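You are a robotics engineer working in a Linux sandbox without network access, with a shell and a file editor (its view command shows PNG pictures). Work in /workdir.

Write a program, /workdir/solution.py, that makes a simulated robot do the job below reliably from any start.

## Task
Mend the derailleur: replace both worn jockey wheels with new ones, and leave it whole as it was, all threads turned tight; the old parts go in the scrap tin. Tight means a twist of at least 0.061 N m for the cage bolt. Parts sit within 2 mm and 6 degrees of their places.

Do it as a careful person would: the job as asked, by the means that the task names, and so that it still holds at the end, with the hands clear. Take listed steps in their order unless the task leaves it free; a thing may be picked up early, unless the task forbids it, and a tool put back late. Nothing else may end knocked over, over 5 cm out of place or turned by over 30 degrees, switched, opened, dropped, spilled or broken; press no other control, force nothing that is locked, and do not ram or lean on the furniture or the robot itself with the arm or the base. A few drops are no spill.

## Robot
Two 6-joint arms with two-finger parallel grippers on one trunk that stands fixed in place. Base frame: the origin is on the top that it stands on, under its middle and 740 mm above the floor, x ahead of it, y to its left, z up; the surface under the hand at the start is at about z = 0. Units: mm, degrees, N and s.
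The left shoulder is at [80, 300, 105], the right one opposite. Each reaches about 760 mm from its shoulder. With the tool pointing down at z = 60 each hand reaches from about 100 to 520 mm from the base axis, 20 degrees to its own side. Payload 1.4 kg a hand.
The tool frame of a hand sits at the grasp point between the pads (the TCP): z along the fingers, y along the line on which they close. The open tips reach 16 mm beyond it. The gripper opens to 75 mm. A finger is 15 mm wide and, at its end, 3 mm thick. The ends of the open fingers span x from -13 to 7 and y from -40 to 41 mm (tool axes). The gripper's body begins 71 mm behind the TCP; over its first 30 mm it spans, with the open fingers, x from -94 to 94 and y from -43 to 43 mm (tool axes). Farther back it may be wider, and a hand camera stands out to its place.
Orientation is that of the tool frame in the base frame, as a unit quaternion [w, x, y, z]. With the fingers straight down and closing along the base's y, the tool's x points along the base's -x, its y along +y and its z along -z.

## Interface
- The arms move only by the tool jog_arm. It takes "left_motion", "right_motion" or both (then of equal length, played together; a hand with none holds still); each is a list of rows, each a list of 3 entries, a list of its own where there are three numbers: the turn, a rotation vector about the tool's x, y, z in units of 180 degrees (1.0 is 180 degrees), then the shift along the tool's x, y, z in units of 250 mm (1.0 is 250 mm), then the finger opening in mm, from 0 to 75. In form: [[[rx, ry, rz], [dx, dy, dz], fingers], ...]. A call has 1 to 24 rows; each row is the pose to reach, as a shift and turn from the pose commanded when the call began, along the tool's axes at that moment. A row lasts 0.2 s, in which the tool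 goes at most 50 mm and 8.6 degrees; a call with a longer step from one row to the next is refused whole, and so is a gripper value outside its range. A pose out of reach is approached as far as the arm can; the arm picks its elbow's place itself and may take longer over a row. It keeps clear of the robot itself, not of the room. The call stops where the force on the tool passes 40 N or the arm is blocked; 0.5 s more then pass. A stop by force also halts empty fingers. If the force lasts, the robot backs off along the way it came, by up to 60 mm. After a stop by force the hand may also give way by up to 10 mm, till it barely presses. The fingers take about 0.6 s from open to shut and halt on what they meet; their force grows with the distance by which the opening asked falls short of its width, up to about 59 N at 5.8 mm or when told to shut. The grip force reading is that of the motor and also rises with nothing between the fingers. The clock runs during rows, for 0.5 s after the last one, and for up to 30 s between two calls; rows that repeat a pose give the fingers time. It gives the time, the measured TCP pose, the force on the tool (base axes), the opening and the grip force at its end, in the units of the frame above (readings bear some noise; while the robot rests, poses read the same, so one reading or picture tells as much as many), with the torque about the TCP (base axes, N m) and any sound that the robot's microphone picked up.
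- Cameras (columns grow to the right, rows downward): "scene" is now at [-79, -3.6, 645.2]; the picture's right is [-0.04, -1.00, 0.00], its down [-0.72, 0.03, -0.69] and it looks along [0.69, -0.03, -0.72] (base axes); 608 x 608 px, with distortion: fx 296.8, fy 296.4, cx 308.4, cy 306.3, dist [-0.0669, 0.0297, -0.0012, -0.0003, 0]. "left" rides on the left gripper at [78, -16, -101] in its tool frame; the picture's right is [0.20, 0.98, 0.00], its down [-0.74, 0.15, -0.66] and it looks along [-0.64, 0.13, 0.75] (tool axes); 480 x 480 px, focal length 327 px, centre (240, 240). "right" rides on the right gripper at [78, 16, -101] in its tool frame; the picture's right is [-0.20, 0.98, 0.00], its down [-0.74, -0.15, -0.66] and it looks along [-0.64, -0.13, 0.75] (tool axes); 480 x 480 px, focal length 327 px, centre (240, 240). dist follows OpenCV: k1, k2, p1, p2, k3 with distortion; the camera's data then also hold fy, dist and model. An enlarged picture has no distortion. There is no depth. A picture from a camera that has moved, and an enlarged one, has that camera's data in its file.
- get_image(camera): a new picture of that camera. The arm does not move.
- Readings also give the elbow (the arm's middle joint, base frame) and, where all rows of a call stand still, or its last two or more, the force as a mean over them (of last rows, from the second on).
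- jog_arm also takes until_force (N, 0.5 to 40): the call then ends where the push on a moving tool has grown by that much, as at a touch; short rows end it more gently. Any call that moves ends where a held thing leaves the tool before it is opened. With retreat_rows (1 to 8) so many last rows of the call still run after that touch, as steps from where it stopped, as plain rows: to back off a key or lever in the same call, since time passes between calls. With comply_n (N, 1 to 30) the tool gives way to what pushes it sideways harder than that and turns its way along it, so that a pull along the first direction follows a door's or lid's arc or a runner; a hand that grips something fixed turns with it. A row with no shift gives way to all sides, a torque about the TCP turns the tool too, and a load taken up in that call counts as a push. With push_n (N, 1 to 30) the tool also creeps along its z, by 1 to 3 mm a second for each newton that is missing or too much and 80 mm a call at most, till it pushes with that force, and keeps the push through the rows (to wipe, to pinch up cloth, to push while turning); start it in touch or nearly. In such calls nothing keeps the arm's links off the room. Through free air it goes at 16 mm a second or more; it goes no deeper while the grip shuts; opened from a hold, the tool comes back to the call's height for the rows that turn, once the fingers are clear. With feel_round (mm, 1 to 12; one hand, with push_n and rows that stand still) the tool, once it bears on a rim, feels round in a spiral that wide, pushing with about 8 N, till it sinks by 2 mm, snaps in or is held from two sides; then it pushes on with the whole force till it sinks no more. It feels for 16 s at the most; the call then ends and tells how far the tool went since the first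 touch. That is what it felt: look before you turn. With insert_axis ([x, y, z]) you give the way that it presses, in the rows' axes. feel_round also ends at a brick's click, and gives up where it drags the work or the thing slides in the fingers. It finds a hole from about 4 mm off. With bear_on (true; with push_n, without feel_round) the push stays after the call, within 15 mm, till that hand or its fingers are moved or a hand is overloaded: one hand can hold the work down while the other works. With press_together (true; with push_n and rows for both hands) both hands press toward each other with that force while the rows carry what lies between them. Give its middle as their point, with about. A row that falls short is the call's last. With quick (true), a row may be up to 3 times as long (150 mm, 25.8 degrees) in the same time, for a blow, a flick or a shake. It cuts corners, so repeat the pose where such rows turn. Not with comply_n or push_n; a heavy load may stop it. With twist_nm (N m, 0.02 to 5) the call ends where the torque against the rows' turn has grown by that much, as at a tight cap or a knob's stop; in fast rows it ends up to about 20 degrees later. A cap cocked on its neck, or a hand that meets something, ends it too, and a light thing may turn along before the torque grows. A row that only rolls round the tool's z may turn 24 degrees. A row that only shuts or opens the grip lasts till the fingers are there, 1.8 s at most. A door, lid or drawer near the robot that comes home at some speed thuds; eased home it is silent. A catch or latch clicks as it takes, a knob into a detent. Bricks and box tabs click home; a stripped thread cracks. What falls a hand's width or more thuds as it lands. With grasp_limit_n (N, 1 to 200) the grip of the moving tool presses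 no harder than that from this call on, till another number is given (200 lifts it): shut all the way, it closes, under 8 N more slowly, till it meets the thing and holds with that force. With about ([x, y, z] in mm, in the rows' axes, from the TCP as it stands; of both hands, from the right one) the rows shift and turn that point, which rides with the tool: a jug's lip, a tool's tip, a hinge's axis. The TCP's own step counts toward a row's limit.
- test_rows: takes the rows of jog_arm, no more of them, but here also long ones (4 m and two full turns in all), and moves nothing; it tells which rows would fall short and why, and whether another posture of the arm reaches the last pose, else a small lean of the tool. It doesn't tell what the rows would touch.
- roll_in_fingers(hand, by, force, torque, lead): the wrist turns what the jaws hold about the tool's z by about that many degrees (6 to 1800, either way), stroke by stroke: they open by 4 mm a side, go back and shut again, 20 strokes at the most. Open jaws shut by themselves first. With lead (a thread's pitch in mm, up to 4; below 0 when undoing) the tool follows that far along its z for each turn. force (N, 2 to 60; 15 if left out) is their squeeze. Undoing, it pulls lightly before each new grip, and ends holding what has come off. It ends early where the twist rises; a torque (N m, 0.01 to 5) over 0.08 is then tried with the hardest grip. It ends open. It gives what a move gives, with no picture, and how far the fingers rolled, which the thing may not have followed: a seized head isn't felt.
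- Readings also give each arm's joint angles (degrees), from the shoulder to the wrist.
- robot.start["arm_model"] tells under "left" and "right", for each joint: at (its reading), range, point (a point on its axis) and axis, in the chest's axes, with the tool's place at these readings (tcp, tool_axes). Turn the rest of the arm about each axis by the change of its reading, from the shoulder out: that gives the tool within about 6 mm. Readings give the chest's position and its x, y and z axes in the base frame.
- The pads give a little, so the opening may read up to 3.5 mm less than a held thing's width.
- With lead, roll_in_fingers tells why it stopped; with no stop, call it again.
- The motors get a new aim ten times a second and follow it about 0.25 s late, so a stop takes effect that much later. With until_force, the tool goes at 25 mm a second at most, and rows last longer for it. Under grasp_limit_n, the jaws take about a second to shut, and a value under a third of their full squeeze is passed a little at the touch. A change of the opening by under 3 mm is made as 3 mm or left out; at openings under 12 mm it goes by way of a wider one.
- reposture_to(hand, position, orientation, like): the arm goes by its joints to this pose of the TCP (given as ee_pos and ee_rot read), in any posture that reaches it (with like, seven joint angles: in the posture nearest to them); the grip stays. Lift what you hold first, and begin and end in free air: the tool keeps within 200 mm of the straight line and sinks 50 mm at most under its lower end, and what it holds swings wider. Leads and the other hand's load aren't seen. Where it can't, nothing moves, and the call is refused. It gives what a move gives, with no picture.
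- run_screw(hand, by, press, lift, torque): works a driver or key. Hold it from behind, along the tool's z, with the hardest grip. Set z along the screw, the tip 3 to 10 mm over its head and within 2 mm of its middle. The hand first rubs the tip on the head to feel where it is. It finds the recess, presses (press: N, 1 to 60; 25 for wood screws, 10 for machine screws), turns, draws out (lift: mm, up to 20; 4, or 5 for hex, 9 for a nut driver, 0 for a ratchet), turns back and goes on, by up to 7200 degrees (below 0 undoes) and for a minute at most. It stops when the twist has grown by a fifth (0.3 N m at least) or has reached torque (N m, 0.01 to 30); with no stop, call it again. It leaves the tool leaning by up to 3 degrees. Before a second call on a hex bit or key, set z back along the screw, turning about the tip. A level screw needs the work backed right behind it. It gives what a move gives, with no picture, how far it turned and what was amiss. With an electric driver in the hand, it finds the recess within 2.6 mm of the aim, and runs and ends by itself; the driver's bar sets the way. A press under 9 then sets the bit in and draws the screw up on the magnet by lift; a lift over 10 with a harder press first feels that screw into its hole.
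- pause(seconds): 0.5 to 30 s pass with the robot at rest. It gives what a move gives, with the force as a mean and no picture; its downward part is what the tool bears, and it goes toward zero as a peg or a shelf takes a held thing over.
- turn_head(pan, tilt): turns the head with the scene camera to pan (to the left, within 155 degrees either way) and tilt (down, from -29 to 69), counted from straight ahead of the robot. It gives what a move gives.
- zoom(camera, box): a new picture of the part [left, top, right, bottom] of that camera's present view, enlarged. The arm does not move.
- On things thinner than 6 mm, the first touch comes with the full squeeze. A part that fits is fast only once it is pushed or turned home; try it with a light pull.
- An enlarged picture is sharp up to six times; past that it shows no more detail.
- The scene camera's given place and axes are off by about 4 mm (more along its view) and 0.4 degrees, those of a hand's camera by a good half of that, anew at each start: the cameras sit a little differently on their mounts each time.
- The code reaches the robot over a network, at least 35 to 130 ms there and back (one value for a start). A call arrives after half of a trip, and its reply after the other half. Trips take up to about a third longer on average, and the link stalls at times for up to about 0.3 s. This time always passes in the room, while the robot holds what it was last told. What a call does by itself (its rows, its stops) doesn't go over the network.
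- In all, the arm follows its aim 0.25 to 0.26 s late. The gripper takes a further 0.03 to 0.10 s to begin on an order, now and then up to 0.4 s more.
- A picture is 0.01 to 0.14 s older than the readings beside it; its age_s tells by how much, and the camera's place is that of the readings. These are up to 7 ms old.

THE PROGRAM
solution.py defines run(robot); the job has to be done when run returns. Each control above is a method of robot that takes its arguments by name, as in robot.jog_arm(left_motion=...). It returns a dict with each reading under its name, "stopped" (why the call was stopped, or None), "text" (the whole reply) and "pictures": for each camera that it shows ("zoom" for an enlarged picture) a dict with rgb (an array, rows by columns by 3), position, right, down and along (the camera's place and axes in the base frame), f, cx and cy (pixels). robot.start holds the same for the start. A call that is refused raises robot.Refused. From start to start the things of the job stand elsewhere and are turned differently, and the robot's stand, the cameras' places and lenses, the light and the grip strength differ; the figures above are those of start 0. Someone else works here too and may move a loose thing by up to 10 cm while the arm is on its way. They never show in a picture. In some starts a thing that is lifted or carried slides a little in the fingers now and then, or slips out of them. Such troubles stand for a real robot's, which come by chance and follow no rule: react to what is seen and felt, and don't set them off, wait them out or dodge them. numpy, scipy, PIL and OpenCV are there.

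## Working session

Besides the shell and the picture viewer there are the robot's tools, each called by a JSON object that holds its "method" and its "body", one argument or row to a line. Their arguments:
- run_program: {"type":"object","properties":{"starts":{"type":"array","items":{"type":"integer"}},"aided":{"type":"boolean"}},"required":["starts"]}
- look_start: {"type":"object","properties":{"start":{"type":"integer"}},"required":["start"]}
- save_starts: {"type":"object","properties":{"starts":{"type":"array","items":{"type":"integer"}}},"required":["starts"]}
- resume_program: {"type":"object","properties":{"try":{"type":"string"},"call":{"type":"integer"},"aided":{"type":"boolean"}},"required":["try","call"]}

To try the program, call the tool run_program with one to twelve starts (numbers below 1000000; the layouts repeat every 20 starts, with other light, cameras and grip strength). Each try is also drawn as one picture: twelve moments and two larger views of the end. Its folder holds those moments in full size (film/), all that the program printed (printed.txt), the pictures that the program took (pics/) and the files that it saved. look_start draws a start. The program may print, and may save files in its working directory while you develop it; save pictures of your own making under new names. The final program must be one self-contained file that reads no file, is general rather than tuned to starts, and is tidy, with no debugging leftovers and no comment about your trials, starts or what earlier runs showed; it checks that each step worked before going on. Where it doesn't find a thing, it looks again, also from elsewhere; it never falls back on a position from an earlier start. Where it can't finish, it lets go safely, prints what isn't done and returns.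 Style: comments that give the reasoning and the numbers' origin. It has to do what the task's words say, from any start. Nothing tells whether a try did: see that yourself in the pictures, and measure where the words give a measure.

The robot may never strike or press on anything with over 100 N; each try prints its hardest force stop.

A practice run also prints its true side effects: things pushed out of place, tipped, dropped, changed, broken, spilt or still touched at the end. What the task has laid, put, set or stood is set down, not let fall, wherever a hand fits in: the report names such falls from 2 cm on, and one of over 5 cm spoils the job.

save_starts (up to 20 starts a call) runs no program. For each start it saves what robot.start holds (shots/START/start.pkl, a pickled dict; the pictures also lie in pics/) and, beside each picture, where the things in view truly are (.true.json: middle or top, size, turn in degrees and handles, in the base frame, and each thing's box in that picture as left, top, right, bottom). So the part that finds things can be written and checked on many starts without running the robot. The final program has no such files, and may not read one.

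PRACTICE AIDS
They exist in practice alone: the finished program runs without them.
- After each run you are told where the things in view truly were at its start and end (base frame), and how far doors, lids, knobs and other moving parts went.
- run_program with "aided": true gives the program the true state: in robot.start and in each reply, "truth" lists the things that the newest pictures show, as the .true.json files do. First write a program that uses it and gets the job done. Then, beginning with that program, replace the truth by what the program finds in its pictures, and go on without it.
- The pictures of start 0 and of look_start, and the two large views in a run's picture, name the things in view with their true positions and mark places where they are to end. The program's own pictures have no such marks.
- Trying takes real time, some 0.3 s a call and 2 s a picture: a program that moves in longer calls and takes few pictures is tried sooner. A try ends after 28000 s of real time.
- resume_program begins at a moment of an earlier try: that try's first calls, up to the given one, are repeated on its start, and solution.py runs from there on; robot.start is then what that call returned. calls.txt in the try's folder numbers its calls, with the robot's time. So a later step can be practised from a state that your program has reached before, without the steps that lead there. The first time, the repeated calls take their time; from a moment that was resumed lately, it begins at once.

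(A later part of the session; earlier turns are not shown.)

```bash
sed -n 800,1160p /tmp/final.py
```

```text
        """The readings at which the tool truly has a pose; None where the arm cannot take it.

        Far out and high up the wrist's pitch runs out.  The tool then leans about the steered point.
        """
        board, wrist = self.bench.board.stepped(self.state[6:12]), Pose().stepped(self.state[12:])
        goal, seed = board @ pose @ wrist.inverse(), (self.q if seed is None else seed) + self.state[:6]
        outward = -about_z(self.arm.bearing(goal.p)) @ self.arm.axes[PITCH]

        def leaning(degrees):
            axes = turn(np.radians(degrees) * outward) @ goal.R
            q = self.arm.inverse(Pose(goal(self.point) - axes @ self.point, axes), seed)
            q = None if q is None else q - self.state[:6]
            return q if q is not None and self.margins(q)[PITCH] > 1.3 else None  # room for lead and nudges

        q, least, most = leaning(0), 0.0, 24.0
        if q is None:  # the least lean that will do, by halving
            q = leaning(most)
            while q is not None and most - least > 0.1:
                middle = (least + most) / 2
                halfway = leaning(middle)
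                q, least, most = (q, middle, most) if halfway is None else (halfway, least, middle)
        return q if q is not None and self.margins(q).min() > 0.7 else None

    def strain(self, pose):
        """How ill a pose suits the arm, in degrees by which the tool must lean there; 90 out of reach.
        An elbow bent by less than 55 degrees cannot be nudged finely, so that counts too."""
        q = self.joints_for(pose, self.arm.aimed_at(self.bench.board @ pose))
        if q is None:
            return 90.0
        return np.degrees(norm(pose.step_to(self.pose_at(q, self.state))[3:])) + 0.15 * max(0.0, 55 - q[ELBOW])

    def view_of(self, picture):
        view = View(picture, self.pose @ self.mount, self.mat_ratio)
        view.hide_fingers(self.pose, self.width)
        return view

    def zoom(self, point, half=20.0):
        """An enlarged view of what lies within half mm of a point."""
        local = (self.pose @ self.mount).inverse()(point)
        reach = float(np.clip(half * HAND_F / local[2], 40, 240))  # six times is as sharp as it gets
        u, v = np.clip(240 + HAND_F * local[:2] / local[2], reach, 480 - reach)
        edges = [round(edge) for edge in (u - reach, v - reach, u + reach, v + reach)]
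        return self.view_of(self.robot.zoom(camera=self.side, box=edges)["pictures"]["zoom"])

    def look(self):
        """Takes a picture, finds the hand's pose over the board in it and learns from that."""
        view = self.view_of(self.robot.get_image(camera=self.side)["pictures"][self.side])
        moved = np.abs(self.q - self.seen_at).max() if self.seen_at is not None else 0.0
        self.spread[:6, :6] += np.diag((self.WANDER + 0.001 * min(moved, 60)) ** 2)  # it sags otherwise elsewhere
        guess = view.camera
        slopes = np.array([guess.step_to(self.pose_at(self.q, self.state + 1e-4 * unit) @ self.mount) / 1e-4
                           for unit in np.eye(len(self.state))]).T
        spread = slopes @ self.spread @ slopes.T
        solids, others = self.bench.landmarks()
        for lost in ([True] if self.seen_at is None else [False, True]):
            view.camera = guess
            fit = find_camera(view, solids, others, spread * (4 if lost else 1), lost)
            change = guess.step_to(fit.pose)
            # A fit more than about seven spreads from the guess has caught on the wrong edges.
            if (fit.agreeing >= (60 if lost else 25) and fit.share > 0.55
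                    and change @ np.linalg.solve(spread, change) < (200 if lost else 50)):
                self.state += self.spread @ slopes.T @ np.linalg.solve(spread, change)
                self.spread = np.linalg.inv(np.linalg.inv(self.spread) + slopes.T @ fit.information @ slopes)
                self.seen_at, self.mat_ratio = self.q.copy(), view.mat_ratio
                return view
        return None

    # -- moving it ------------------------------------------------------------------------------
    def send(self, commands, opening=None, **options):
        """Plays commanded poses as rows; the reason for a stop, if there was one."""
        self.opening = self.opening if opening is None else float(opening)
        for first in range(0, len(commands), 24):
            batch, back = commands[first:first + 24], self.command.inverse()
            rows = [[list(turn_of(row.R) / np.pi), list(row.p / 250), self.opening]
                    for row in (back @ command for command in batch)]
            reply = self.robot.jog_arm(**{self.side + "_motion": rows}, **options)
            self.read(reply)
            self.command = batch[-1]
            stopped = reply["stopped"] or ("out of reach" if "out of reach" in reply["text"] else None)
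            if stopped:
                self.forget_command()
            if self.load and self.width < self.load.kind.width / 2:
                raise self.loses("slipped out of the fingers")
            if stopped:
                return stopped
        return None

    def loses(self, how):
        part, self.load = self.load, None
        part.pose = self.pose @ self.grip
        return Lost(part, how)

    def forget_command(self):
        """After a stop the command lies somewhere near where the arm rests."""
        self.command, self.doubt = self.reading, np.full(6, 1.0)

    def drive(self, goals, opening=None, urge=0.0, rest=True, **options):
        """Takes the joints through goals, one to a row, each joint led by its friction.

        With rest, the lead is taken back at the end: a joint that is left at the brink of sliding
        creeps on at every jolt.  Before quick rows the fingers get a row of their own.
        """
        q, lead, quick = self.q, self.command_q() - self.q, options.get("quick")
        commands = [self.command] if quick else []
        for goal in goals:
            going = np.abs(goal - q) > 0.03  # a joint with next to nothing to do keeps its command
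            self.heading = np.where(going, np.sign(goal - q), self.heading)
            lead = np.where(going, (self.trail + urge) * self.heading, lead)
            q = np.where(going, goal, q)
            commands.append(self.arm.forward(q + lead)[0])
        commands += [commands[-1], commands[-1], self.arm.forward(q)[0]] if rest else [commands[-1]]
        rows = []
        for last, command in zip([self.command] + commands, commands):
            step = last.step_to(command)
            length = max(norm(step[:3]) / 48, np.degrees(norm(step[3:])) / 8.4)  # a row may go 50 mm and 8.6 degrees
            parts = int(length / (3 if quick else 1)) + 1
            rows += [last.stepped(step * (k + 1) / parts) for k in range(parts)]
        return self.send(rows, opening, **options)

    def goals_for(self, poses):
        goals = [self.q]
        for pose in poses:
            goals.append(self.joints_for(pose, goals[-1]))
            if goals[-1] is None:
                raise Trouble("the %s hand cannot reach %s" % (self.side, np.round(pose.p)))
        return goals[1:]

    def follow(self, poses, opening=None, **manner):
        """Takes the tool through true poses, one to a row."""
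        return self.drive(self.goals_for(poses), opening, **manner)

    def line(self, goal, speed=150.0):
        """Poses on the straight way to a goal, at a speed in mm/s; a row lasts 0.2 s."""
        start = self.pose
        step = start.step_to(goal)
        count = int(max(norm(step[:3]) / (0.2 * speed), np.degrees(norm(step[3:])) / 7)) + 1
        return [start.stepped(step * (k + 1) / count) for k in range(count)]

    def glide(self, poses, opening=None):
        """A move through free air; how far the joints fall short tells of their command and friction."""
        before, start = self.q, ([self.pose] + poses)[-2]
        step = start.step_to(poses[-1])
        if norm(step[:3]) > 3:  # the soft arm overshoots unless it is eased to its stop
            poses = poses[:-1] + [start.stepped(step * share) for share in (0.6, 0.9, 1.0)]
        goals = self.goals_for(poses)
        stopped = self.drive(goals, opening)
        if not stopped:
            scatter = self.doubt + 0.2 ** 2  # a joint that slides lands some 0.2 degrees at random
            slid = np.abs(self.q - before) > 0.5
            short = slid * np.clip(goals[-1] - self.q, -3 * scatter ** 0.5, 3 * scatter ** 0.5)
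            gain = slid * self.doubt / scatter
            self.command = self.arm.forward(self.command_q() - gain * short)[0]
            self.doubt = (1 - gain) * self.doubt + 0.02 ** 2
            trail = self.trail + 0.1 * (1 - gain) * short * self.heading  # a tenth, to average out the scatter
            self.trail = np.clip(trail, 0.5 * self.TRAIL, 2.5 * self.TRAIL)
        return stopped

    def move(self, goal, speed=150.0, opening=None):
        return self.glide(self.line(goal, speed), opening)

    def levers(self):
        """How far the steered point goes for a degree of each joint."""
        places = np.array([self.pose_at(self.q + 0.01 * unit, self.state)(self.point) for unit in np.eye(6)])
        return (places - self.place).T / 0.01

    def settle(self, goal, across, heights, turned=3.0, tries=5):
        """Nudges the hand till the steered point stands within heights over its goal, and within across
        of the line on which dip would take it there; turned is the heading's tolerance.

        Joints stick and jump, so each way is left to one joint: the height to the shoulder, and the two
        level ways to the wrist, whose levers are the shortest.  A joint that stuck is urged on harder.
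        """
        urge = np.zeros(6)
        for _ in range(tries):
            levers, miss, change = self.levers(), goal(self.point) - self.place, np.zeros(6)
            change[[SHOULDER, PITCH, SWING]] = np.linalg.solve(levers[:, [SHOULDER, PITCH, SWING]], miss)
            change[SHOULDER] += np.mean(heights) / levers[2, SHOULDER]
            change[ROLL] = wrap(goal.yaw - self.pose.yaw) * np.sign(self.arm.axes[ROLL, 2])
            off = np.abs(change) * np.linalg.norm(levers, axis=0)
            aside = norm(off[[PITCH, SWING]]) > across
            change *= [0, not heights[0] < -miss[2] < heights[1], 0, aside and off[PITCH] > across / 2,
                       aside and off[SWING] > across / 2, abs(change[ROLL]) > turned]
            if not change.any():
                return True
            before, whole = self.q, self.joints_for(goal.shifted(z=np.mean(heights)))
            # Nudges that would tilt the tool by more than a degree, or end at a stop, give way to a plain move.
            if (whole is None or np.abs(whole - before - change)[:ROLL].max() > 1.2
                    or self.margins(before + change).min() < 0.6):
                self.move(goal.shifted(z=np.mean(heights)), 30)
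            else:
                self.drive([before + change], urge=urge)
            urge = np.where(np.abs(self.q - before) < 0.4 * np.abs(change), urge + 0.08, 0.0)
        return False

    def dip(self, z, rest=False):
        """Takes the steered point to a height by the shoulder alone, at 10 mm/s.  The fingertips are
        about level with the shoulder, so they go nearly straight up and down."""
        change = np.eye(6)[SHOULDER] * (z - self.place[2]) / self.levers()[2, SHOULDER]
        count = int(abs(z - self.place[2]) / 2) + 1
        return self.drive([self.q + change * (k + 1) / count for k in range(count)], rest=rest)

    def fingers(self, opening, **options):
        return self.send([self.command] * 2, opening, **options)

    def swing(self, place, z, yaw, opening, **options):
        """Sets the fingers, then turns the upright tool about a place to a heading while its tips go to a height.
        Tells whether it was ended by a limit on the twist.

        The TCP is 44 mm off the last joint's axis, so the whole arm takes part and has to be eased.
        """
        bearing, tips = self.bearing(np.r_[place, 0]), self.pose(vec(0, 0, TIP_Z))
        heights, yaws = (tips[2], z), (bearing + wrap(self.pose.yaw - bearing), bearing + wrap(yaw - bearing))
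        count = int(abs(yaws[1] - yaws[0]) / 16) + 3  # 16 degrees a row on average keep the middle rows under 25.8
        shares = (1 - np.cos(np.linspace(0, np.pi, count)[1:])) / 2
        poses = [tips_at(place, np.interp(share, (0, 1), heights), np.interp(share, (0, 1), yaws)) for share in shares]
        stopped = self.follow(poses, opening, rest=opening > 0, quick=True, **options)
        if stopped and "torque" not in stopped:
            raise Trouble("the %s hand was stopped in a stroke (%s)" % (self.side, stopped))
        return bool(stopped)

    def route(self, corners, goal, turning):
        """Poses along level stretches through corners to a goal; turning is the part of the way, as
        two shares of it, over which the wrist's roll changes."""
        start = self.pose
        corners = np.array([start.p, *corners, goal.p])
        lengths = np.r_[0, np.cumsum(np.linalg.norm(np.diff(corners, axis=0), axis=1) + 1e-6)]
        # The roll is counted from the arm's bearing, so it never goes the way round past its stop.
        first, last = (wrap(pose.yaw - self.bearing(pose.p)) for pose in (start, goal))
        # Rows of 22 mm and 6 degrees: about half speed, at which the soft arm keeps to its way.
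        poses, count = [], int(max(lengths[-1] / 22, abs(last - first) / 6 / (turning[1] - turning[0]))) + 1
        for share in np.arange(1, count + 1) / count:
            place = vec(*[np.interp(share * lengths[-1], lengths, column) for column in corners.T])
            yaw = self.bearing(place) + np.interp(share, turning, (first, last))
            poses.append(Pose(place, about_z(yaw - goal.yaw) @ goal.R))
        return poses

    def bearing(self, place):
        return self.arm.bearing(self.bench.board(place)) - self.bench.board.yaw

    def way_to(self, goal, opening):
        """The plainest way over the board that keeps 20 mm from the tall things, or else the least crowded.
        The lane at x = -70 runs along the board's near side, clear of the driver."""
        (x0, y0, z0), (x1, y1, z1), outline = self.pose.p, goal.p, hand_outline(opening)
        ways = [[], [(x0, y1)], [(x1, y0)], [(-70, y0), (-70, y1)]]
        ways += [[(x0, y0 + aside), (-70, y0 + aside), (-70, y1)] for aside in (-30, 30)]
        ways += [[(-70, y0), (-70, y1 + aside), (x1, y1 + aside)] for aside in (-30, 30)]
        best = (np.inf, None)
        for way in ways:
            for turning in ((0, 1), (0, 0.4), (0.6, 1)):
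                poses = self.route([(*corner, max(z0, z1)) for corner in way], goal, turning)
                rooms = np.array([room_between(pose(outline), self.bench.tall()) for pose in poses])
                crowding = (np.maximum(0, 20 - rooms) ** 2).sum()
                if crowding == 0:
                    return poses
                best = min(best, (crowding + len(poses), poses), key=lambda pair: pair[0])
        return best[1]

    def travel(self, goal, opening=None):
        """Up over all that lies on the board, across and round the driver, and down to a goal."""
        here = self.pose
        height = CLEAR_Z + max(TIP_Z, self.point[2] + (4 if self.load and self.load.kind is not BOLT else 0))
        if norm(here.p[:2] - goal.p[:2]) < 8 and abs(wrap(here.yaw - goal.yaw)) < 10:
            stopped = self.move(goal, 60, opening)
        else:
            stopped = here.p[2] < height - 3 and self.move(here.shifted(z=height - here.p[2]), 80)
            above = goal.shifted(z=max(0.0, height - goal.p[2]))
            stopped = stopped or self.glide(self.way_to(above, max(self.width, opening or 0)), opening)
            if not stopped and above.p[2] > goal.p[2]:
                stopped = self.move(goal, 70)
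        if stopped or norm(self.place - goal(self.point)) > 12:
            raise Trouble("the %s hand was held up on its way (%s)" % (self.side, stopped or "it fell short"))


# ----------------------------------------------------------------------------------------------
# What stands where.
# ----------------------------------------------------------------------------------------------
def level(place, z, yaw=0.0):
    return Pose((place[0], place[1], z), about_z(yaw))


# Heights of the parts' origins when they are home.
WHEEL_Z, PLATE_Z, BOLT_Z = 50.0, 58.0, 50.0


class Bench:
    """The board's pose in the base frame, and all that is on it in the board frame."""

    def __init__(self, robot):
        self.robot, self.board, self.tin = robot, None, None
        self.posts = [post.copy() for post in POSTS]
        ends = ("right", "left")  # the parts begin where the board has places for them, and are looked for there first
        self.bolts = [Part(end + " cage bolt", BOLT, level(post, BOLT_Z)) for end, post in zip(ends, POSTS)]
        self.worn = [Part(end + " worn wheel", WORN, level(post, WHEEL_Z)) for end, post in zip(ends, POSTS)]
        self.new = [Part(end + " new wheel", NEW, level(peg, PEG_TOP + 4)) for end, peg in zip(ends, PEGS)]
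        self.plate = Part("cage plate", PLATE, level(np.mean(POSTS, 0), PLATE_Z))
        self.parts = [*self.bolts, *self.worn, *self.new, self.plate]
        self.hands = [Hand(robot, side, self) for side in ("right", "left")]

    def hulls(self, but=()):
        """Stand-ins for the loose parts, wherever they lie or are held."""
        held = {hand.load: hand.pose @ hand.grip for hand in self.hands if hand.load}
        return [solid for part in self.parts if part not in but
                for solid in placed(part.kind.hull, held.get(part, part.pose))]

    def landmarks(self):
        """The solids that a camera finds itself by, and those that may hide them."""
        return FIXTURES + DERAILLEUR, DRIVER + self.hulls() + (placed(TIN_HULL, self.tin) if self.tin else [])

    def tall(self):
        return DRIVER + BEHIND

    def obstacles(self, but=()):
        return FIXTURES[1:] + DERAILLEUR + DRIVER + BEHIND + placed(TIN_WALLS, self.tin) + self.hulls(but)

    def in_tin(self, part):
        place = self.tin.inverse()(part.pose.p)
        return bool((np.abs(place[:2]) < TIN_HALF).all() and place[2] < TIN_HEIGHT)

    def resting(self, part):
        """A wheel's or the plate's pose if it went straight down; the origin of each is 4 mm over its underside."""
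        solids = FIXTURES + DERAILLEUR + placed(TIN_WALLS + [TIN_BOTTOM], self.tin) + self.hulls(but=[part])
        down, points = np.array([[0, 0, -1.0]]), [part.pose.p, *part.pose(part.kind.outline)]
        depth = min(first_hit(solids, vec(x, y, 100), down, ANY)[0][0] for x, y, _ in points)
        return level(part.pose.p, max(100 - depth, 0) + 4, part.pose.yaw)

    def scene_view(self):
        """The head's view of the board, with the camera in the board frame; None if it is not seen."""
        whole = self.robot.zoom(camera="scene", box=[0, 0, 608, 608])["pictures"]["zoom"]
        view = View(whole, camera_of(whole))
        fit = find_board(view)
        if fit.agreeing < 200 or fit.share < 0.5:  # the whole board has some 700 edge points
            return None
        # The board lies flat; the fit's height and tilt are the camera's errors.
        board = level(view.on_level(view.project(fit.pose.p), 0.0)[0], 0.0, fit.pose.yaw)
        # Within twice this camera's error, what the hands have learnt of the board's pose still holds.
        if self.board is None or norm(board.p - self.board.p) > 8 or abs(wrap(board.yaw - self.board.yaw)) > 2:
            self.board = board
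            for hand in self.hands:
                hand.forget_board()
        view.camera = fit.pose.inverse() @ view.camera
        return view

    def views(self):
        """The head's views of the board, while more are wanted: as it stands, then turned this way and that."""
        for head in (None, (0, 50), (30, 50), (-30, 50), (0, 35), (0, 65)):
            if head:
                self.robot.turn_head(pan=head[0], tilt=head[1])
            view = self.scene_view()
            if view:
                yield view

    def see_tin(self, view, guess=None):
        """Where the tin seems to be, and the share of it that bears that out."""
        pose, share = find_tin(view, FIXTURES[1:] + DERAILLEUR + DRIVER + BEHIND + self.hulls(), guess)
        return pose, share


# ----------------------------------------------------------------------------------------------
# Handling parts.
# ----------------------------------------------------------------------------------------------
def up(z):
```

```bash
sed -n 1160,1520p /tmp/final.py
```

```text
def up(z):
    return vec(0, 0, z)


OVER_TIN = MAT_Z + TIN_HEIGHT + 12  # a hand comes no lower before it has looked where the tin is
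SQUEEZE, FULL_GRIP = 40, 200        # N; shut at full speed, the jaws knock against a part that stands off their middle
TOO_DEAR = 5.0                      # of the costs that approach gives: about degrees of lean


@dataclass
class Seat:
    """Where a part is to go; rise is how much higher it stands when it lands beside its hole or pin."""
    pose: Pose
    rise: float = 0.0


class Handling:
    """Takes parts from place to place, with whichever hand suits."""

    def __init__(self, robot):
        self.robot, self.bench, self.working = robot, Bench(robot), None
        self.hands = self.bench.hands

    # -- getting about --------------------------------------------------------------------------
    def park(self, hand):
        """Beside the board's end, out of the other arm's way and of the head's view."""
        place = vec(170, 450 if hand.side == "left" else -450, 130)
        hand.travel(self.bench.board.inverse() @ Pose(place, pointing_down(hand.arm.bearing(place))))

    def withdraw(self):
        if self.working:
            self.park(self.working)
        self.working = None

    def use(self, hand):
        """Only one hand is over the board at a time; it first learns how its readings err there."""
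        if self.working is not hand:
            self.withdraw()
        self.working = hand
        if hand.seen_at is None:
            seen, side = 0, 1 if hand.side == "left" else -1  # two looks with different rolls, from where most shows
            for x, y, roll in ((-70, 70, 0), (-50, 40, 50), (-90, 110, -30), (-40, 120, 0), (-90, 0, 30)):
                place = vec(x, side * y, 100)
                hand.travel(hand.at(place, hand.bearing(place) - side * roll))
                seen += hand.look() is not None
                if seen == 2:
                    return
            raise Trouble("the %s hand's camera does not find the board" % hand.side)

    def look(self, hand):
        """A look that must succeed: where it fails, the hand rises a little and looks again."""
        for _ in range(3):
            view = hand.look()
            if view:
                return view
            hand.move(hand.pose.shifted(z=12), 60)
        self.find_tin()  # with it the board, which may have been moved
        raise Trouble("the %s hand lost sight of the board" % hand.side)

    def find_tin(self):
        self.withdraw()
        for view in self.bench.views():
            tin, share = self.bench.see_tin(view)
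            if share > 0.6:  # two wheels in it hide a third of it
                self.bench.tin = tin
                return
        raise Trouble("the scrap tin is not to be seen")

    def hover(self, hand, place, yaw, opening=None):
        """Brings the steered point to a place, or as near above it as is safe from a tin that was moved."""
        above, known = vec(*place[:2], max(place[2], OVER_TIN)), self.bench.tin
        hand.travel(hand.at(above, yaw), opening)
        view = self.look(hand)
        if place[2] < OVER_TIN:
            tin, share = self.bench.see_tin(view, known)
            if norm(tin.p - known.p) > 10:  # the hand's camera sees little of it; the head has the last word
                self.find_tin()
                if norm(self.bench.tin.p - known.p) > 8:
                    raise Trouble("the scrap tin has been moved")
                self.use(hand)
                hand.travel(hand.at(above, yaw), opening)
                self.look(hand)
            elif share > 0.35:
                self.bench.tin = tin

    # -- choosing a hand and its heading --------------------------------------------------------
    def approach(self, hand, part, pose, lift=6.0, sides=(-90, 90)):
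        """The cost of having a hand on a part at a pose, and the best heading for it.  A round part is
        taken any way; the plate is taken across its bar, with the hand turned to one of two sides."""
        kind, bearing, obstacles = part.kind, hand.bearing(pose.p), self.bench.obstacles(but=[part])
        if kind is PLATE:
            yaws = [pose.yaw + side for side in sides if abs(wrap(pose.yaw + side - bearing)) < 112]
        else:
            yaws = bearing + np.arange(-100, 101, 5)
        # The fingers are taken both open and shut, and 2 mm lower than they are meant to be.
        best, outline = (np.inf, 0.0), np.vstack([hand_outline(kind.opening), hand_outline(kind.width)]) + up(2)
        for yaw in yaws:
            tool = tips_at(pose.p, pose.p[2] + kind.tips, yaw)
            room, headroom = (room_between(tool(outline), solids) for solids in (obstacles, self.bench.tall()))
            # Worst is a touch, then less than 5 mm beside the fingers or 30 mm beside the driver; roll breaks ties.
            cost = (hand.strain(tool.shifted(z=lift)) + 0.2 * max(0, 5 - room) + 2 * max(0, -room)
                    + 0.03 * max(0, 30 - headroom) + abs(wrap(yaw - bearing)) / 150)
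            best = min(best, (cost, wrap(yaw)))
        return best

    def choose(self, part, seats):
        """The cheapest way of taking a part to one of some seats: cost, hand, seat and two headings."""
        if not seats:
            raise Trouble("there is no room for the %s" % part.name)
        ways = []
        for hand in [hand for hand in self.hands if hand.load is part] or self.hands:
            sides = (-90, 90) if part.kind is PLATE else (0,)  # one side for both ends: it is not turned round
            if hand.load:
                sides = [wrap(hand.pose.yaw - (hand.pose @ hand.grip).yaw)]
            for side in sides:
                cost, yaw = (0.0, None) if hand.load else self.approach(hand, part, part.pose, sides=[side])
                for seat in seats:
                    cost_there, yaw_there = self.approach(hand, part, seat.pose, seat.rise + 2, [side])
                    ways.append((cost + cost_there, hand, seat, yaw, yaw_there))
        way = min(ways, key=lambda way: way[0] + 0.4 * (way[1] is not self.working))  # changing hands takes time
        return way

    def spots(self, part, taker=None):
        """A few bare places on the mat to lay a wheel or the plate, between the arms and in a taker's reach."""
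        obstacles, outline = self.bench.obstacles(but=[part]), part.kind.outline + up(8)
        poses = [level((x, y), MAT_Z + 4, yaw) for x in range(-105, 60, 15) for y in range(-225, 230, 15)
                 for yaw in ((0, 90) if part.kind is PLATE else (0,))]
        poses.sort(key=lambda pose: norm(self.bench.board(pose.p)[:2] - (240, 0)))  # both arms reach there with ease
        bare = (pose for pose in poses if (np.abs(pose(outline)[:, :2]) < MAT_HALF).all()
                and room_between(pose(outline), obstacles) > 10)
        return [Seat(pose) for pose in itertools.islice(
            (pose for pose in bare if taker is None or self.approach(taker, part, pose)[0] < TOO_DEAR / 2), 6)]

    # -- seeing parts ---------------------------------------------------------------------------
    def see(self, hand, part, wide):
        """Finds a lying part again, within wide mm of where it was and at the same height."""
        kind, bolts = part.kind, [solid for bolt in self.bench.bolts for solid in placed(BOLT.hull, bolt.pose)]
        view = hand.zoom(part.pose.p, kind.radius + 8)
        spread = spread_of((wide / 2, wide / 2, 0.3), (0.7, 0.7, 4))
        fit = find_part(view, kind.shape, part.pose, spread, bolts, kind.turns, wide)
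        if fit.share < 0.35:  # a part's own edges bear out most of its points; chance bears out a tenth
            raise Lost(part, "is not where it was")
        part.pose = fit.pose

    def see_load(self, hand):
        """Finds how the load sits in the fingers now: it can slide and swing between the pads."""
        kind = hand.load.kind
        view = hand.zoom(hand.place + up(kind.top / 2), kind.radius + 8)
        tool, best = hand.pose, Fit(None)
        axes = block_diag(tool.R, tool.R)
        for wide in (None, 2.5, kind.radius / 3):  # ever wider searches, till most of its edges are found
            if best.share < 0.75:
                fit = find_part(view, kind.shape, tool @ hand.grip, axes @ kind.slide @ axes.T, wide=wide)
                best = max(best, fit, key=lambda fit: fit.agreeing)
        if best.share > 0.4:
            hand.grip = tool.inverse() @ best.pose

    def see_post(self, hand, index):
        guess = level(self.bench.posts[index], POST_TOP)
        view = hand.zoom(guess.p, 14)
        fit = find_part(view, POST, guess, spread_of((1.5, 1.5, 0.01), 0.01), wide=3)
        if fit.share < 0.5:
            raise Trouble("a post of the cage is not bare")
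        self.bench.posts[index] = fit.pose.p[:2]

    def seek(self, part):
        """Looks for a lost wheel or plate: from the hand under its last place, else with the head all over the mat."""
        hand, part.pose = self.working, self.bench.resting(part)
        with suppress(Trouble):
            self.hover(hand, part.pose.p + up(25), hand.bearing(part.pose.p), 75)
            return self.see(hand, part, 15)
        self.withdraw()
        half = (8, 44) if part.kind is PLATE else (17, 17)  # the largest rectangle within it
        for view in self.bench.views():
            pose, share = find_on_mat(view, half, self.bench.obstacles(but=[part]) + placed(TIN_HULL, self.bench.tin))
            if share > 0.4:
                part.pose = pose.shifted(z=MAT_Z + 4)
                return

    # -- taking and putting ---------------------------------------------------------------------
    def grasp(self, hand, part, yaw):
        """Shuts a hand on a part, and notes how it sits in the fingers while it still lies at a known height."""
        kind = part.kind
        clear = kind.top - kind.tips + 2

        def spot(rise):
            return part.pose.p + up(max(kind.tips, MAT_Z - part.pose.p[2]) + rise)

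        def over(rise):
            return hand.at(spot(rise), yaw + wrap(part.pose.yaw + 90 - yaw, 180) if kind is PLATE else yaw)

        self.hover(hand, spot(clear + 6), yaw, kind.opening)
        if self.shows_well(part):
            self.see(hand, part, 9)
        hand.move(over(clear), 40)
        hand.settle(over(clear), 1.2, (-2, 2))
        hand.move(over(0), 25)
        hand.look()
        hand.settle(over(0), 1.0, (-0.8, 0.8), 1.5)
        if hand.place[2] > spot(1.6)[2]:  # twice what settling leaves: a finger stands on something
            raise Trouble("the fingers do not get down beside the %s" % part.name)
        hand.fingers(0, grasp_limit_n=SQUEEZE)
        if abs(hand.width - kind.width) > 2.5:
            hand.fingers(kind.opening)
            raise Lost(part, "is not between the fingers")
        hand.look()
        if kind in (NEW, PLATE):
            self.see(hand, part, 3)
        hand.load, hand.grip = part, hand.pose.inverse() @ part.pose
        if kind is BOLT:
            hand.grip.p[1] = 0.0  # the pads have centred it

    def put_back(self, hand, pose):
        """Lowers a load that has not come free to where it was taken, and lets go."""
        part = hand.load
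        hand.move(pose, 15)
        hand.load = None
        hand.fingers(part.kind.opening)
        return Trouble("the %s does not come free" % part.name)

    def take(self, hand, part, yaw):
        self.grasp(hand, part, yaw)
        start = hand.pose
        # 13 mm lift it off the longest pin, the 10 mm of a post; an arm that gets half as far is held down.
        if hand.move(start.shifted(z=13), 20) or hand.pose.p[2] < start.p[2] + 7:
            raise self.put_back(hand, start)

    def shows_well(self, part):
        """Bolts stand in known holes, and a worn wheel on the cage is black on black."""
        return part.kind is not BOLT and not (part.kind is WORN and part.pose.p[2] > WHEEL_Z - 2)

    def heading(self, hand, seat, yaw):
        """The heading near yaw at which the load lies as its seat does."""
        if hand.load.kind is not PLATE:
            return yaw
        return yaw + wrap(seat.pose.yaw - (hand.at(seat.pose.p, yaw) @ hand.grip).yaw, 180)

    def insert(self, hand, seat, yaw):
        """Lowers the load onto its pin or into its hole.

        Sight and arm are good to some 0.6 mm, more than the play that there is, and the wrist is too soft to
        rub the load along the rim.  So it is set down lightly, and lifted to a spot nearby till it sinks.
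        """
        kind, rim = hand.load.kind, seat.pose.p + up(seat.rise)
        give = 0.4  # mm by which the soft arm reads too low when it bears on something
        enough = 1.2 + 0.22 * seat.rise  # a load that tips over the rim, or sits on a chamfer, sinks less

        def over(aim, rise=0.0):
            return hand.at(rim + np.r_[aim, rise], self.heading(hand, seat, yaw) + skew)

        def land(aim):
            """Sets the load down at a spot; how far under the rim it gets."""
            hand.settle(over(aim), 0.5, (1, 4), 0.4 if kind is PLATE else 3, 3)
            hand.dip(rim[2] - enough - 2.4)
            return rim[2] - hand.place[2]

        # Rings of spots, each after a new look.  Half a degree of skew takes up all the play of the plate's two holes.
        for radius, count, skew in ((0, 3, 0), (0.7, 5, 0), (0, 3, 0.6), (0, 3, -0.6), (1.3, 8, 0),
                                    (0.7, 5, 0.6), (0.7, 5, -0.6), (2.0, 12, 0)):
            hand.move(over((0, 0), kind.hover), 40)
            hand.look()
            self.see_load(hand)
            if seat.rise < 5:
                # One camera leaves the load's place along its line of sight open by a mm or two, which is too
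                # much for so shallow a seat.  A landing well beside the hole settles it; along the cage,
                # so that the plate does not tip over.
                hand.move(over((0, 3.5), 2.5), 25)
                hand.look()
                sight = hand.grip.p - hand.mount.p
                hand.grip.p -= (land((0, 3.5)) - give) * sight / sight[2]
                hand.dip(rim[2] + 2.5, rest=True)
            hand.move(over((0, 0), 2.5), 25)
            hand.settle(over((0, 0)), 1.0, (1, 4), 0.6)
            hand.look()
            for aim in ring(0, 0, radius, count):
                if land(aim) > enough:
                    hand.follow(hand.line(over(hand.place[:2] - rim[:2], -seat.rise - 1.5), 12))
                    hand.look()
                    if hand.place[2] < seat.pose.p[2] + 3:
                        return
                    break
                hand.dip(rim[2] + 2.5, rest=True)
        raise Trouble("the %s does not go into its place" % hand.load.name)

    def put(self, hand, seat, yaw):
        part = hand.load
        self.hover(hand, seat.pose.p + up(seat.rise + part.kind.hover), self.heading(hand, seat, yaw))
        if seat.rise:
            self.insert(hand, seat, yaw)
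        else:
            self.see_load(hand)
            near = hand.at(seat.pose.p + up(5), self.heading(hand, seat, yaw))
            hand.move(near, 50)
            hand.settle(near, 1.5, (-2, 2))
            hand.move(near.shifted(z=-6.5), 20)  # 1.5 mm too far, so that it surely lies before it is let go

    def release(self, hand, seat):
        """Lets go, rises, and looks whether the part has stayed."""
        part, pose = hand.load, hand.pose @ hand.grip
        hand.load, part.pose = None, level(pose.p, seat.pose.p[2], pose.yaw)
        hand.fingers(part.kind.width + 11)
        hand.move(hand.pose.shifted(z=part.kind.top - part.kind.tips + 10), 40)
        view = self.look(hand)
        if part.kind is BOLT:  # standing in the holder, its head is a grey spot on the wood
            part.pose = seat.pose
            tint = view.colours(part.pose.p + level_grid((-2, 2.1), (-2, 2.1), BOLT.top, 0.5))[0]
            stays = np.mean(tint > (GREY_TINT + WOOD_TINT) / 2) < 0.5
        else:
            self.see(hand, part, 4)
            stays = norm(part.pose.p - seat.pose.p) < (3 if seat.rise else 10)
        if not stays:
            raise Lost(part, "did not stay in its place")

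    def carry(self, part, seats, posts=()):
        """Takes a part to the best of some seats, which a function gives; posts are looked at first."""
        if posts:
            self.lay_aside()  # a load would hide them
        cost, hand, seat, _, yaw_there = self.choose(part, seats())
        if cost > TOO_DEAR:
            ends = [(self.approach(hand, part, seat.pose)[0], hand) for hand in self.hands for seat in seats()]
            least, taker = min(ends, key=lambda end: end[0])
            if cost > least + 0.8 * TOO_DEAR:  # no one grip can do it all: the mat is the go-between
                self.move_part(part, self.spots(part, taker))
                _, hand, seat, _, yaw_there = self.choose(part, seats())
        if posts:
            self.use(hand)
            self.hover(hand, vec(*seat.pose.p[:2], POST_TOP + 14), yaw_there, NEW.opening)
            for index in posts:
                if norm(part.pose.p[:2] - self.bench.posts[index]) > 30:  # or the part itself hides it
                    self.see_post(hand, index)
        self.move_part(part, seats())

    def move_part(self, part, seats):
        cost, hand, seat, yaw, yaw_there = self.choose(part, seats)
        if cost > 3 * TOO_DEAR:
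            raise Trouble("no hand can take the %s to its place" % part.name)
        self.use(hand)
        if hand.load is None:
            self.take(hand, part, yaw)
        self.put(hand, seat, yaw_there)
        self.release(hand, seat)

    def lay_aside(self, holder=True):
        """Frees the hands: a bolt goes to its hole in the holder, anything else onto the mat."""
        for part in [hand.load for hand in self.hands if hand.load]:
            self.move_part(part, self.holder_seats(part) if part.kind is BOLT and holder else self.spots(part))

    def holder_seats(self, bolt):
        return [Seat(level(HOLES[self.bench.bolts.index(bolt)], HOLDER_TOP - 8), 8)]


# ----------------------------------------------------------------------------------------------
# The job.  The bolts need so little twist that the fingers turn them by their heads.
# ----------------------------------------------------------------------------------------------
LEAD = 0.8 / 360  # an M5 thread's rise in mm for each degree
THREAD = 2165.0   # degrees from tight to free: 4.8 mm of thread are in the post
TIGHT = 0.061     # N m, from the task


class Job(Handling):
    def __init__(self, robot):
```

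```bash
sed -n 1520,1840p /tmp/final.py
```

```text
    def __init__(self, robot):
        super().__init__(robot)
        self.out = [0.0, 0.0]  # degrees by which each bolt is undone

    def prepare(self):
        if not any(self.bench.views()):
            raise Trouble("the job board is not to be seen")
        for hand in self.hands:
            self.park(hand)
        self.find_tin()
        for hand in reversed(self.hands):
            self.use(hand)

    def make_room(self):
        """Where the tin leaves no room for a finger beside the bolts' holder, it is pushed a little way off."""
        tin = self.bench.tin
        hole = min(tin.inverse()(np.c_[HOLES, (0, 0)])[:, :2], key=lambda hole: (np.abs(hole) - TIN_HALF).max())
        gap, axis = max((abs(hole[axis]) - TIN_HALF[axis], axis) for axis in (0, 1))
        if gap < 15:  # an open finger reaches 13 mm from the bolt
            outward = tin.R[:, axis] * np.sign(hole[axis])
            start = vec(*(tin.p + (TIN_HALF[axis] + 14) * outward)[:2], HOLDER_TOP + 3.5)
            square = tin.yaw + 90 * (1 - axis)  # the shut fingers push with the back of one of them
            ways = [(hand, hand.bearing(start) + wrap(square - hand.bearing(start), 180)) for hand in self.hands]
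            hand, yaw = min(ways, key=lambda way: way[0].strain(way[0].at(start, way[1])))
            self.use(hand)
            self.hover(hand, start, yaw, 0)
            hand.move(hand.at(start, yaw), 30)
            hand.settle(hand.at(start, yaw), 2, (-1, 1))
            hand.move(hand.at(start - (10 + 21 - gap) * outward, yaw), 15)  # 10 mm till it touches, then to a gap of 21
            self.find_tin()

    # -- the bolts ------------------------------------------------------------------------------
    def sweep(self, hand, place):
        """The widest range of headings, up to half a turn, over which a hand stands upright on a place."""
        yaws, best, run = hand.bearing(np.r_[place, 0]) + np.arange(-110, 111, 10), [0], []
        for yaw in yaws:
            run = run + [yaw] if hand.strain(tips_at(place, PLATE_Z + 8, yaw)) < 2.5 else []
            best = max(best, run, key=len)
        middle, half = (best[0] + best[-1]) / 2, min(90.0, max(0.0, (best[-1] - best[0]) / 2 - 5))
        return middle - half, middle + half

    def bolt_hand(self, index):
        """The hand that turns a bolt in the fewest strokes, of those that reach its hole in the holder,
        and the two headings of its strokes."""
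        ways, bolt = [], self.bench.bolts[index]
        for hand in [hand for hand in self.hands if hand.load is bolt] or self.hands:
            low, high = self.sweep(hand, self.bench.posts[index])
            cost = self.approach(hand, bolt, self.holder_seats(bolt)[0].pose, 10)[0]
            ways.append((cost - (high - low) / 40 + 0.5 * (hand is not self.working), hand, low, high))
        _, hand, low, high = min(ways, key=lambda way: way[0])
        if high - low < 30:
            raise Trouble("no hand has room to turn the %s" % bolt.name)
        return hand, low, high

    def see_hole(self, hand, index, least=0.4):
        """Where one of the plate's holes seems to be, if the plate lies on the posts as it should."""
        guess, hole = level(self.bench.plate.pose.p, PLATE_Z, self.bench.plate.pose.yaw), vec(0, 72 * index - 36, 0)
        view = hand.zoom(guess(hole), 20)
        bolts = self.bench.hulls(but=[part for part in self.bench.parts if part.kind is not BOLT])
        fit = find_part(view, PLATE.shape, guess, spread_of((2, 2, 0.01), 0.01), bolts, wide=5)
        if fit.share < least:
            raise Trouble("the cage plate is not on its posts")
        return fit.pose(hole)

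    def tips_on(self, out):
        """The fingertips' height on a bolt that is so many degrees out: on its head, clear of the plate."""
        return PLATE_Z + 2.0 + 0.75 * LEAD * np.clip(out, 0, THREAD)

    def straddle(self, hand, index, yaw):
        """Lowers the open fingers round a bolt's head."""
        self.hover(hand, vec(*self.bench.posts[index], PLATE_Z + 15), yaw, BOLT.opening)
        self.bench.posts[index] = self.see_hole(hand, index)[:2]
        hand.move(tips_at(self.bench.posts[index], self.tips_on(self.out[index]), yaw), 30)

    def turn_bolt(self, index, degrees, **limit):
        """Turns a bolt out (or, below 0, in) stroke by stroke, and lets go.
        Tells whether a limit on the twist ended it."""
        hand, low, high = self.bolt_hand(index)
        bolt, way, count = self.bench.bolts[index], np.sign(degrees), int(np.ceil(abs(degrees) / (high - low)))
        first = low if way > 0 else high
        last = first + degrees / count
        self.use(hand)
        if hand.load is None:
            self.straddle(hand, index, first)
        for stroke in range(1, count + 1):
            place = self.bench.posts[index]
            if hand.load is None:
                hand.settle(tips_at(place, self.tips_on(self.out[index]), first), 1.5, (-0.9, 0.9), 8)
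            hand.load, begin = None, hand.pose.yaw
            press = 1.0 if way < 0 and self.out[index] > THREAD / 2 else 0.0  # mm, so that the thread catches
            ended = hand.swing(place, self.tips_on(self.out[index] + last - first) - press, last, 0,
                               grasp_limit_n=FULL_GRIP, **limit)
            if abs(hand.width - BOLT.width) > 2.5:
                raise Trouble("the %s is not between the fingers" % bolt.name)
            self.out[index] += wrap(hand.pose.yaw - begin - 90 * way) + 90 * way
            bolt.pose = level(place, BOLT_Z + LEAD * np.clip(self.out[index], 0, THREAD))
            if ended or stroke == count:
                hand.fingers(BOLT.opening)
                hand.move(hand.pose.shifted(z=12), 40)
                return ended
            hand.swing(place, self.tips_on(self.out[index]), first, BOLT.opening)
            if stroke % 4 == 1 and hand.look():
                with suppress(Trouble):  # the derailleur gives way a little in its cradle
                    self.bench.posts[index] = self.see_hole(hand, index)[:2]

    def undo(self, index, out):
        """Turns a bolt till it is about so many degrees out."""
        if self.out[index] < out - 20:
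            self.turn_bolt(index, out - self.out[index])

    def lifts_free(self, hand, index):
        """Lifts a held bolt out of its hole.  A plate that came along by 5 mm would seem to lie 3.5 mm aside."""
        hand.look()
        start, before = hand.pose, self.see_hole(hand, index, 0)
        for rise in (5, 13):
            stopped = hand.move(start.shifted(z=rise), 15)
            hand.look()
            moved = norm(self.see_hole(hand, index, 0) - before)
            if stopped or moved > 2:
                return False
        return hand.pose.p[2] > start.p[2] + 7

    def unscrew(self, index):
        """Undoes a bolt and stands it in the holder.  A free bolt is easily upset, so its thread is to end
        in the middle of a stroke after which the fingers keep hold of it."""
        bolt, (hand, low, high) = self.bench.bolts[index], self.bolt_hand(index)
        if bolt.pose.p[2] >= BOLT_Z and hand.load is None:
            self.use(hand)
            self.undo(index, THREAD - (high - low) / 2)
            self.grasp(hand, bolt, low)
            hand.swing(self.bench.posts[index], hand.pose(vec(0, 0, TIP_Z))[2], high, 0)
            self.out[index] += high - low
            start = hand.pose
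            if not self.lifts_free(hand, index):
                raise self.put_back(hand, start)
        self.move_part(bolt, self.holder_seats(bolt))

    def start_bolt(self, index):
        """Sets a bolt into its hole and gives it half of its turns, which leave the plate free to shift."""
        bolt, (hand, _, high) = self.bench.bolts[index], self.bolt_hand(index)
        if bolt.pose.p[2] < BOLT_Z or hand.load:
            self.use(hand)
            if hand.load is None:
                self.take(hand, bolt, self.approach(hand, bolt, bolt.pose)[1])
                self.see_load(hand)
            self.hover(hand, vec(*self.bench.posts[index], PLATE_Z + 16), high)
            self.bench.posts[index] = self.see_hole(hand, index)[:2]
            mouth = BOLT_Z + LEAD * THREAD
            self.insert(hand, Seat(level(self.bench.posts[index], mouth), PLATE_Z - mouth), high)
            self.out[index], bolt.pose = THREAD, level(self.bench.posts[index], mouth)
        if self.out[index] > THREAD / 2 + 20:
            self.turn_bolt(index, THREAD / 2 - self.out[index])

    def twist_over(self, hand, index, yaws, opening):
        """Turns the fingers from heading to heading about a bolt, and gives the twist that is read against them.
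        The pads stick and slip while the thread keeps the most that it has had, so the higher half counts."""
        place, z, twists = self.bench.posts[index], self.tips_on(self.out[index]), []
        hand.swing(place, z, yaws[0], BOLT.opening)
        hand.settle(tips_at(place, z, yaws[0]), 1.5, (-0.9, 0.9), 8)
        hand.fingers(opening, grasp_limit_n=FULL_GRIP)
        for begin, end in zip(yaws, yaws[1:]):
            hand.follow([tips_at(place, z, yaw) for yaw in np.linspace(begin, end, 4)[1:]], rest=False)
            twists.append(hand.twist)
        if hand.width < BOLT.width / 2:
            raise Trouble("the %s is not between the fingers" % self.bench.bolts[index].name)
        hand.fingers(BOLT.opening)
        return np.mean(sorted(twists)[len(twists) // 2:])

    def tightness(self, index):
        """The twist that a bolt stands up to over a third of a turn, less the wrist's friction in the same
        stroke with open fingers.  The pads slip at about 0.2 N m, far too little to strip an M5 thread."""
        hand, low, high = self.bolt_hand(index)
        yaws = np.linspace(high, max(low, high - 120), 9)  # eight readings, each with 0.025 N m of noise
        self.use(hand)
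        self.straddle(hand, index, high)
        friction = self.twist_over(hand, index, yaws, BOLT.opening)
        twist = self.twist_over(hand, index, yaws, 0) - friction
        hand.move(hand.pose.shifted(z=12), 40)
        return twist

    def tighten(self, index):
        """Runs a bolt in till the twist rises, and nips it up with twice the twist that is asked for.  The arm's
        own friction may end a stroke early, so this goes on till it measures tight with a third to spare."""
        bolt = self.bench.bolts[index]
        self.start_bolt(index)
        for _ in range(6):
            if not self.turn_bolt(index, -1.5 * THREAD, twist_nm=1.3 * TIGHT):
                self.out[index], bolt.pose = THREAD, level(bolt.pose.p, BOLT_Z + LEAD * THREAD)
                self.unscrew(index)
                raise Trouble("the thread of the %s did not catch" % bolt.name)
            self.turn_bolt(index, -120, twist_nm=2 * TIGHT)
            twist = self.tightness(index)
            if twist >= 1.3 * TIGHT:
                break
        else:
            raise Trouble("the %s is not tight" % bolt.name)
        if self.out[index] > THREAD / 3:
            raise Trouble("the %s jams before its head is down" % bolt.name)
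        print("The %s stands up to %.3f N m." % (bolt.name, twist))

    # -- the plate and the wheels ---------------------------------------------------------------
    def plate_off(self):
        """Lays the plate on its rails, or on the mat where the tin is in the way."""
        plate, rails = self.bench.plate, level(RAILS, RAIL_TOP + 3)
        clear = room_between(rails(PLATE.outline), placed(TIN_HULL, self.bench.tin)) > 3
        self.carry(plate, lambda: [Seat(rails)] if clear else self.spots(plate))

    def scrap(self, index):
        wheel, other = self.bench.worn[index], self.bench.worn[1 - index]

        def seats():  # side by side on the tin's floor: a wheel is 50 mm across
            places = [self.bench.tin(vec(x, 0, TIN_FLOOR + 4)) for x in (-26, 26)]
            return [Seat(Pose(place)) for place in places if norm(place - other.pose.p) > 30]

        if wheel.pose.p[2] > WHEEL_Z - 2:
            wheel.pose = level(self.bench.posts[index], WHEEL_Z)
        if not self.bench.in_tin(wheel):
            self.carry(wheel, seats)

    def fit_wheel(self, index):
        """A wheel whose bore misses the post stands on its end, 9.2 mm over its place."""
        self.carry(self.bench.new[index], lambda: [Seat(level(self.bench.posts[index], WHEEL_Z), 9.2)], [index])

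    def plate_on(self):
        def seats():
            a, b = self.bench.posts
            return [Seat(level((a + b) / 2, PLATE_Z, np.degrees(np.arctan2(a[0] - b[0], b[1] - a[1]))), 1.6)]

        if self.bench.plate.pose.p[2] > WHEEL_Z:  # it lies askew on the cage, and is to be taken flat
            self.plate_off()
        self.carry(self.bench.plate, seats, [0, 1])
        if not self.plate_sits(self.working):
            raise Trouble("the cage plate did not sit on its posts")

    def plate_sits(self, hand):
        """Each hole has to lie over the middle of its wheel, as seen from two sides.  An end that stands on
        its post instead of round it is 1.6 mm high, and so seems to lie in different places."""
        plate, offsets, slants = self.bench.plate, [], []
        for yaw in self.sweep(hand, plate.pose.p[:2]):
            self.hover(hand, plate.pose.p + up(18), yaw, 75)
            for index, wheel in enumerate(self.bench.new):
                hole = self.see_hole(hand, index)
                view = hand.zoom(wheel.pose.p, 24)
                fit = find_part(view, NEW.shape, level(wheel.pose.p, WHEEL_Z), spread_of((2, 2, 0.01), (0.01, 0.01, 4)),
                                placed(PLATE.hull, plate.pose), TEETH, 4)
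                if fit.share < 0.4:
                    raise Trouble("the %s does not lie flat under the plate" % wheel.name)
                sight = view.camera.p - hole
                offsets.append((hole - fit.pose.p)[:2])
                slants.append(sight[:2] / sight[2])
        offsets, slants = np.array(offsets), np.array(slants)
        apart = slants[:2] - slants[2:]
        heights = ((offsets[2:] - offsets[:2]) * apart).sum(1) / (apart ** 2).sum(1)
        return heights.max() < 1.0 and np.linalg.norm(offsets, axis=1).max() < 1.6  # both have 0.3 mm of play

    def steps(self):
        """The first bolt stays half in while the other is worked, so that the plate is always held."""
        return [("finding the board", self.prepare),
                ("making room at the holder", self.make_room),
                ("easing the right cage bolt", self.undo, 0, THREAD / 2),
                ("taking out the left cage bolt", self.unscrew, 1),
                ("taking out the right cage bolt", self.unscrew, 0),
                ("taking off the cage plate", self.plate_off),
                ("scrapping the right worn wheel", self.scrap, 0),
                ("scrapping the left worn wheel", self.scrap, 1),
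                ("fitting the right new wheel", self.fit_wheel, 0),
                ("fitting the left new wheel", self.fit_wheel, 1),
                ("putting the cage plate back", self.plate_on),
                ("starting the right cage bolt", self.start_bolt, 0),
                ("starting the left cage bolt", self.start_bolt, 1),
                ("tightening the left cage bolt", self.tighten, 1),
                ("tightening the right cage bolt", self.tighten, 0)]

    def get_clear(self):
        """After trouble the working hand lets go of all but a load, and rises."""
        hand = self.working
        if hand:
            if hand.load is None:
                hand.fingers(min(75, hand.width + 12))
            hand.move(hand.pose.shifted(z=max(0.0, CLEAR_Z - hand.place[2])), 40)

    def attempt(self, step, *arguments):
        """Tries a step up to five times; each step takes up the work from wherever it stands."""
        trouble = None
        for _ in range(5):
            try:
                if isinstance(trouble, Lost) and trouble.part.kind is not BOLT:
                    self.seek(trouble.part)
                return step(*arguments)
            except (Trouble, self.robot.Refused) as new_trouble:
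                trouble = new_trouble
            with suppress(Trouble, self.robot.Refused):
                self.get_clear()
        raise trouble

    def do(self):
        steps = self.steps()
        for number, (name, *step) in enumerate(steps):
            try:
                self.attempt(*step)
            except (Trouble, self.robot.Refused) as trouble:
                print("Stopped: %s.  Not done: %s." % (trouble, "; ".join(name for name, *_ in steps[number:])))
                break
        else:
            print("Both jockey wheels are replaced and both bolts are tight.")
        for last_step in ((self.lay_aside, True), (self.lay_aside, False), (self.withdraw,)):
            try:
                self.attempt(*last_step)
            except (Trouble, self.robot.Refused) as trouble:
                print("Not cleared away: %s." % trouble)


def run(robot):
    Job(robot).do()
```

```bash
cd /workdir/dev; cat sub.py; grep -n -A6 "def see_tin" p5_bench.py; grep -n -B1 -A3 "way = min(ways" p6_job.py; grep -n "SQUEEZE, FULL" p6_job.py; cat build.sh
```

```text
def sub(f, a, b):
    s=open(f).read(); assert s.count(a)==1, (f, a, s.count(a)); open(f,'w').write(s.replace(a,b))
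def between(f, a, b, new):
    s=open(f).read(); i=s.index(a); j=s.index(b,i) if b else len(s); open(f,'w').write(s[:i]+new+s[j:])
82:    def see_tin(self, view, guess=None):
83-        """Where the tin seems to be, and the share of it that bears that out."""
84-        pose, share = find_tin(view, FIXTURES[1:] + DERAILLEUR + DRIVER + BEHIND + self.hulls(), guess)
85-        say("  tin", pose.p, "%.1f %.2f" % (pose.yaw, share), guess and pose.p - guess.p)  # DEV
86-        return pose, share
124-                    ways.append((cost + cost_there, hand, seat, yaw, yaw_there))
125:        way = min(ways, key=lambda way: way[0] + 0.4 * (way[1] is not self.working))  # changing hands takes time
126-        say("choose", part.name, np.array([w[0] for w in ways]), way[1].side, way[2].pose.p, way[3:])  # DEV
127-        return way
128-
11:SQUEEZE, FULL_GRIP = 40, 200        # N; shut at full speed, the jaws knock against a part that stands off their middle
#!/bin/bash
cd /workdir/dev; cat p1_geo.py p2_model.py p3_vis.py p4_hand.py p5_bench.py p6_job.py p7_job.py devhooks.py "$@" > ../solution.py; python3 -m py_compile ../solution.py
```

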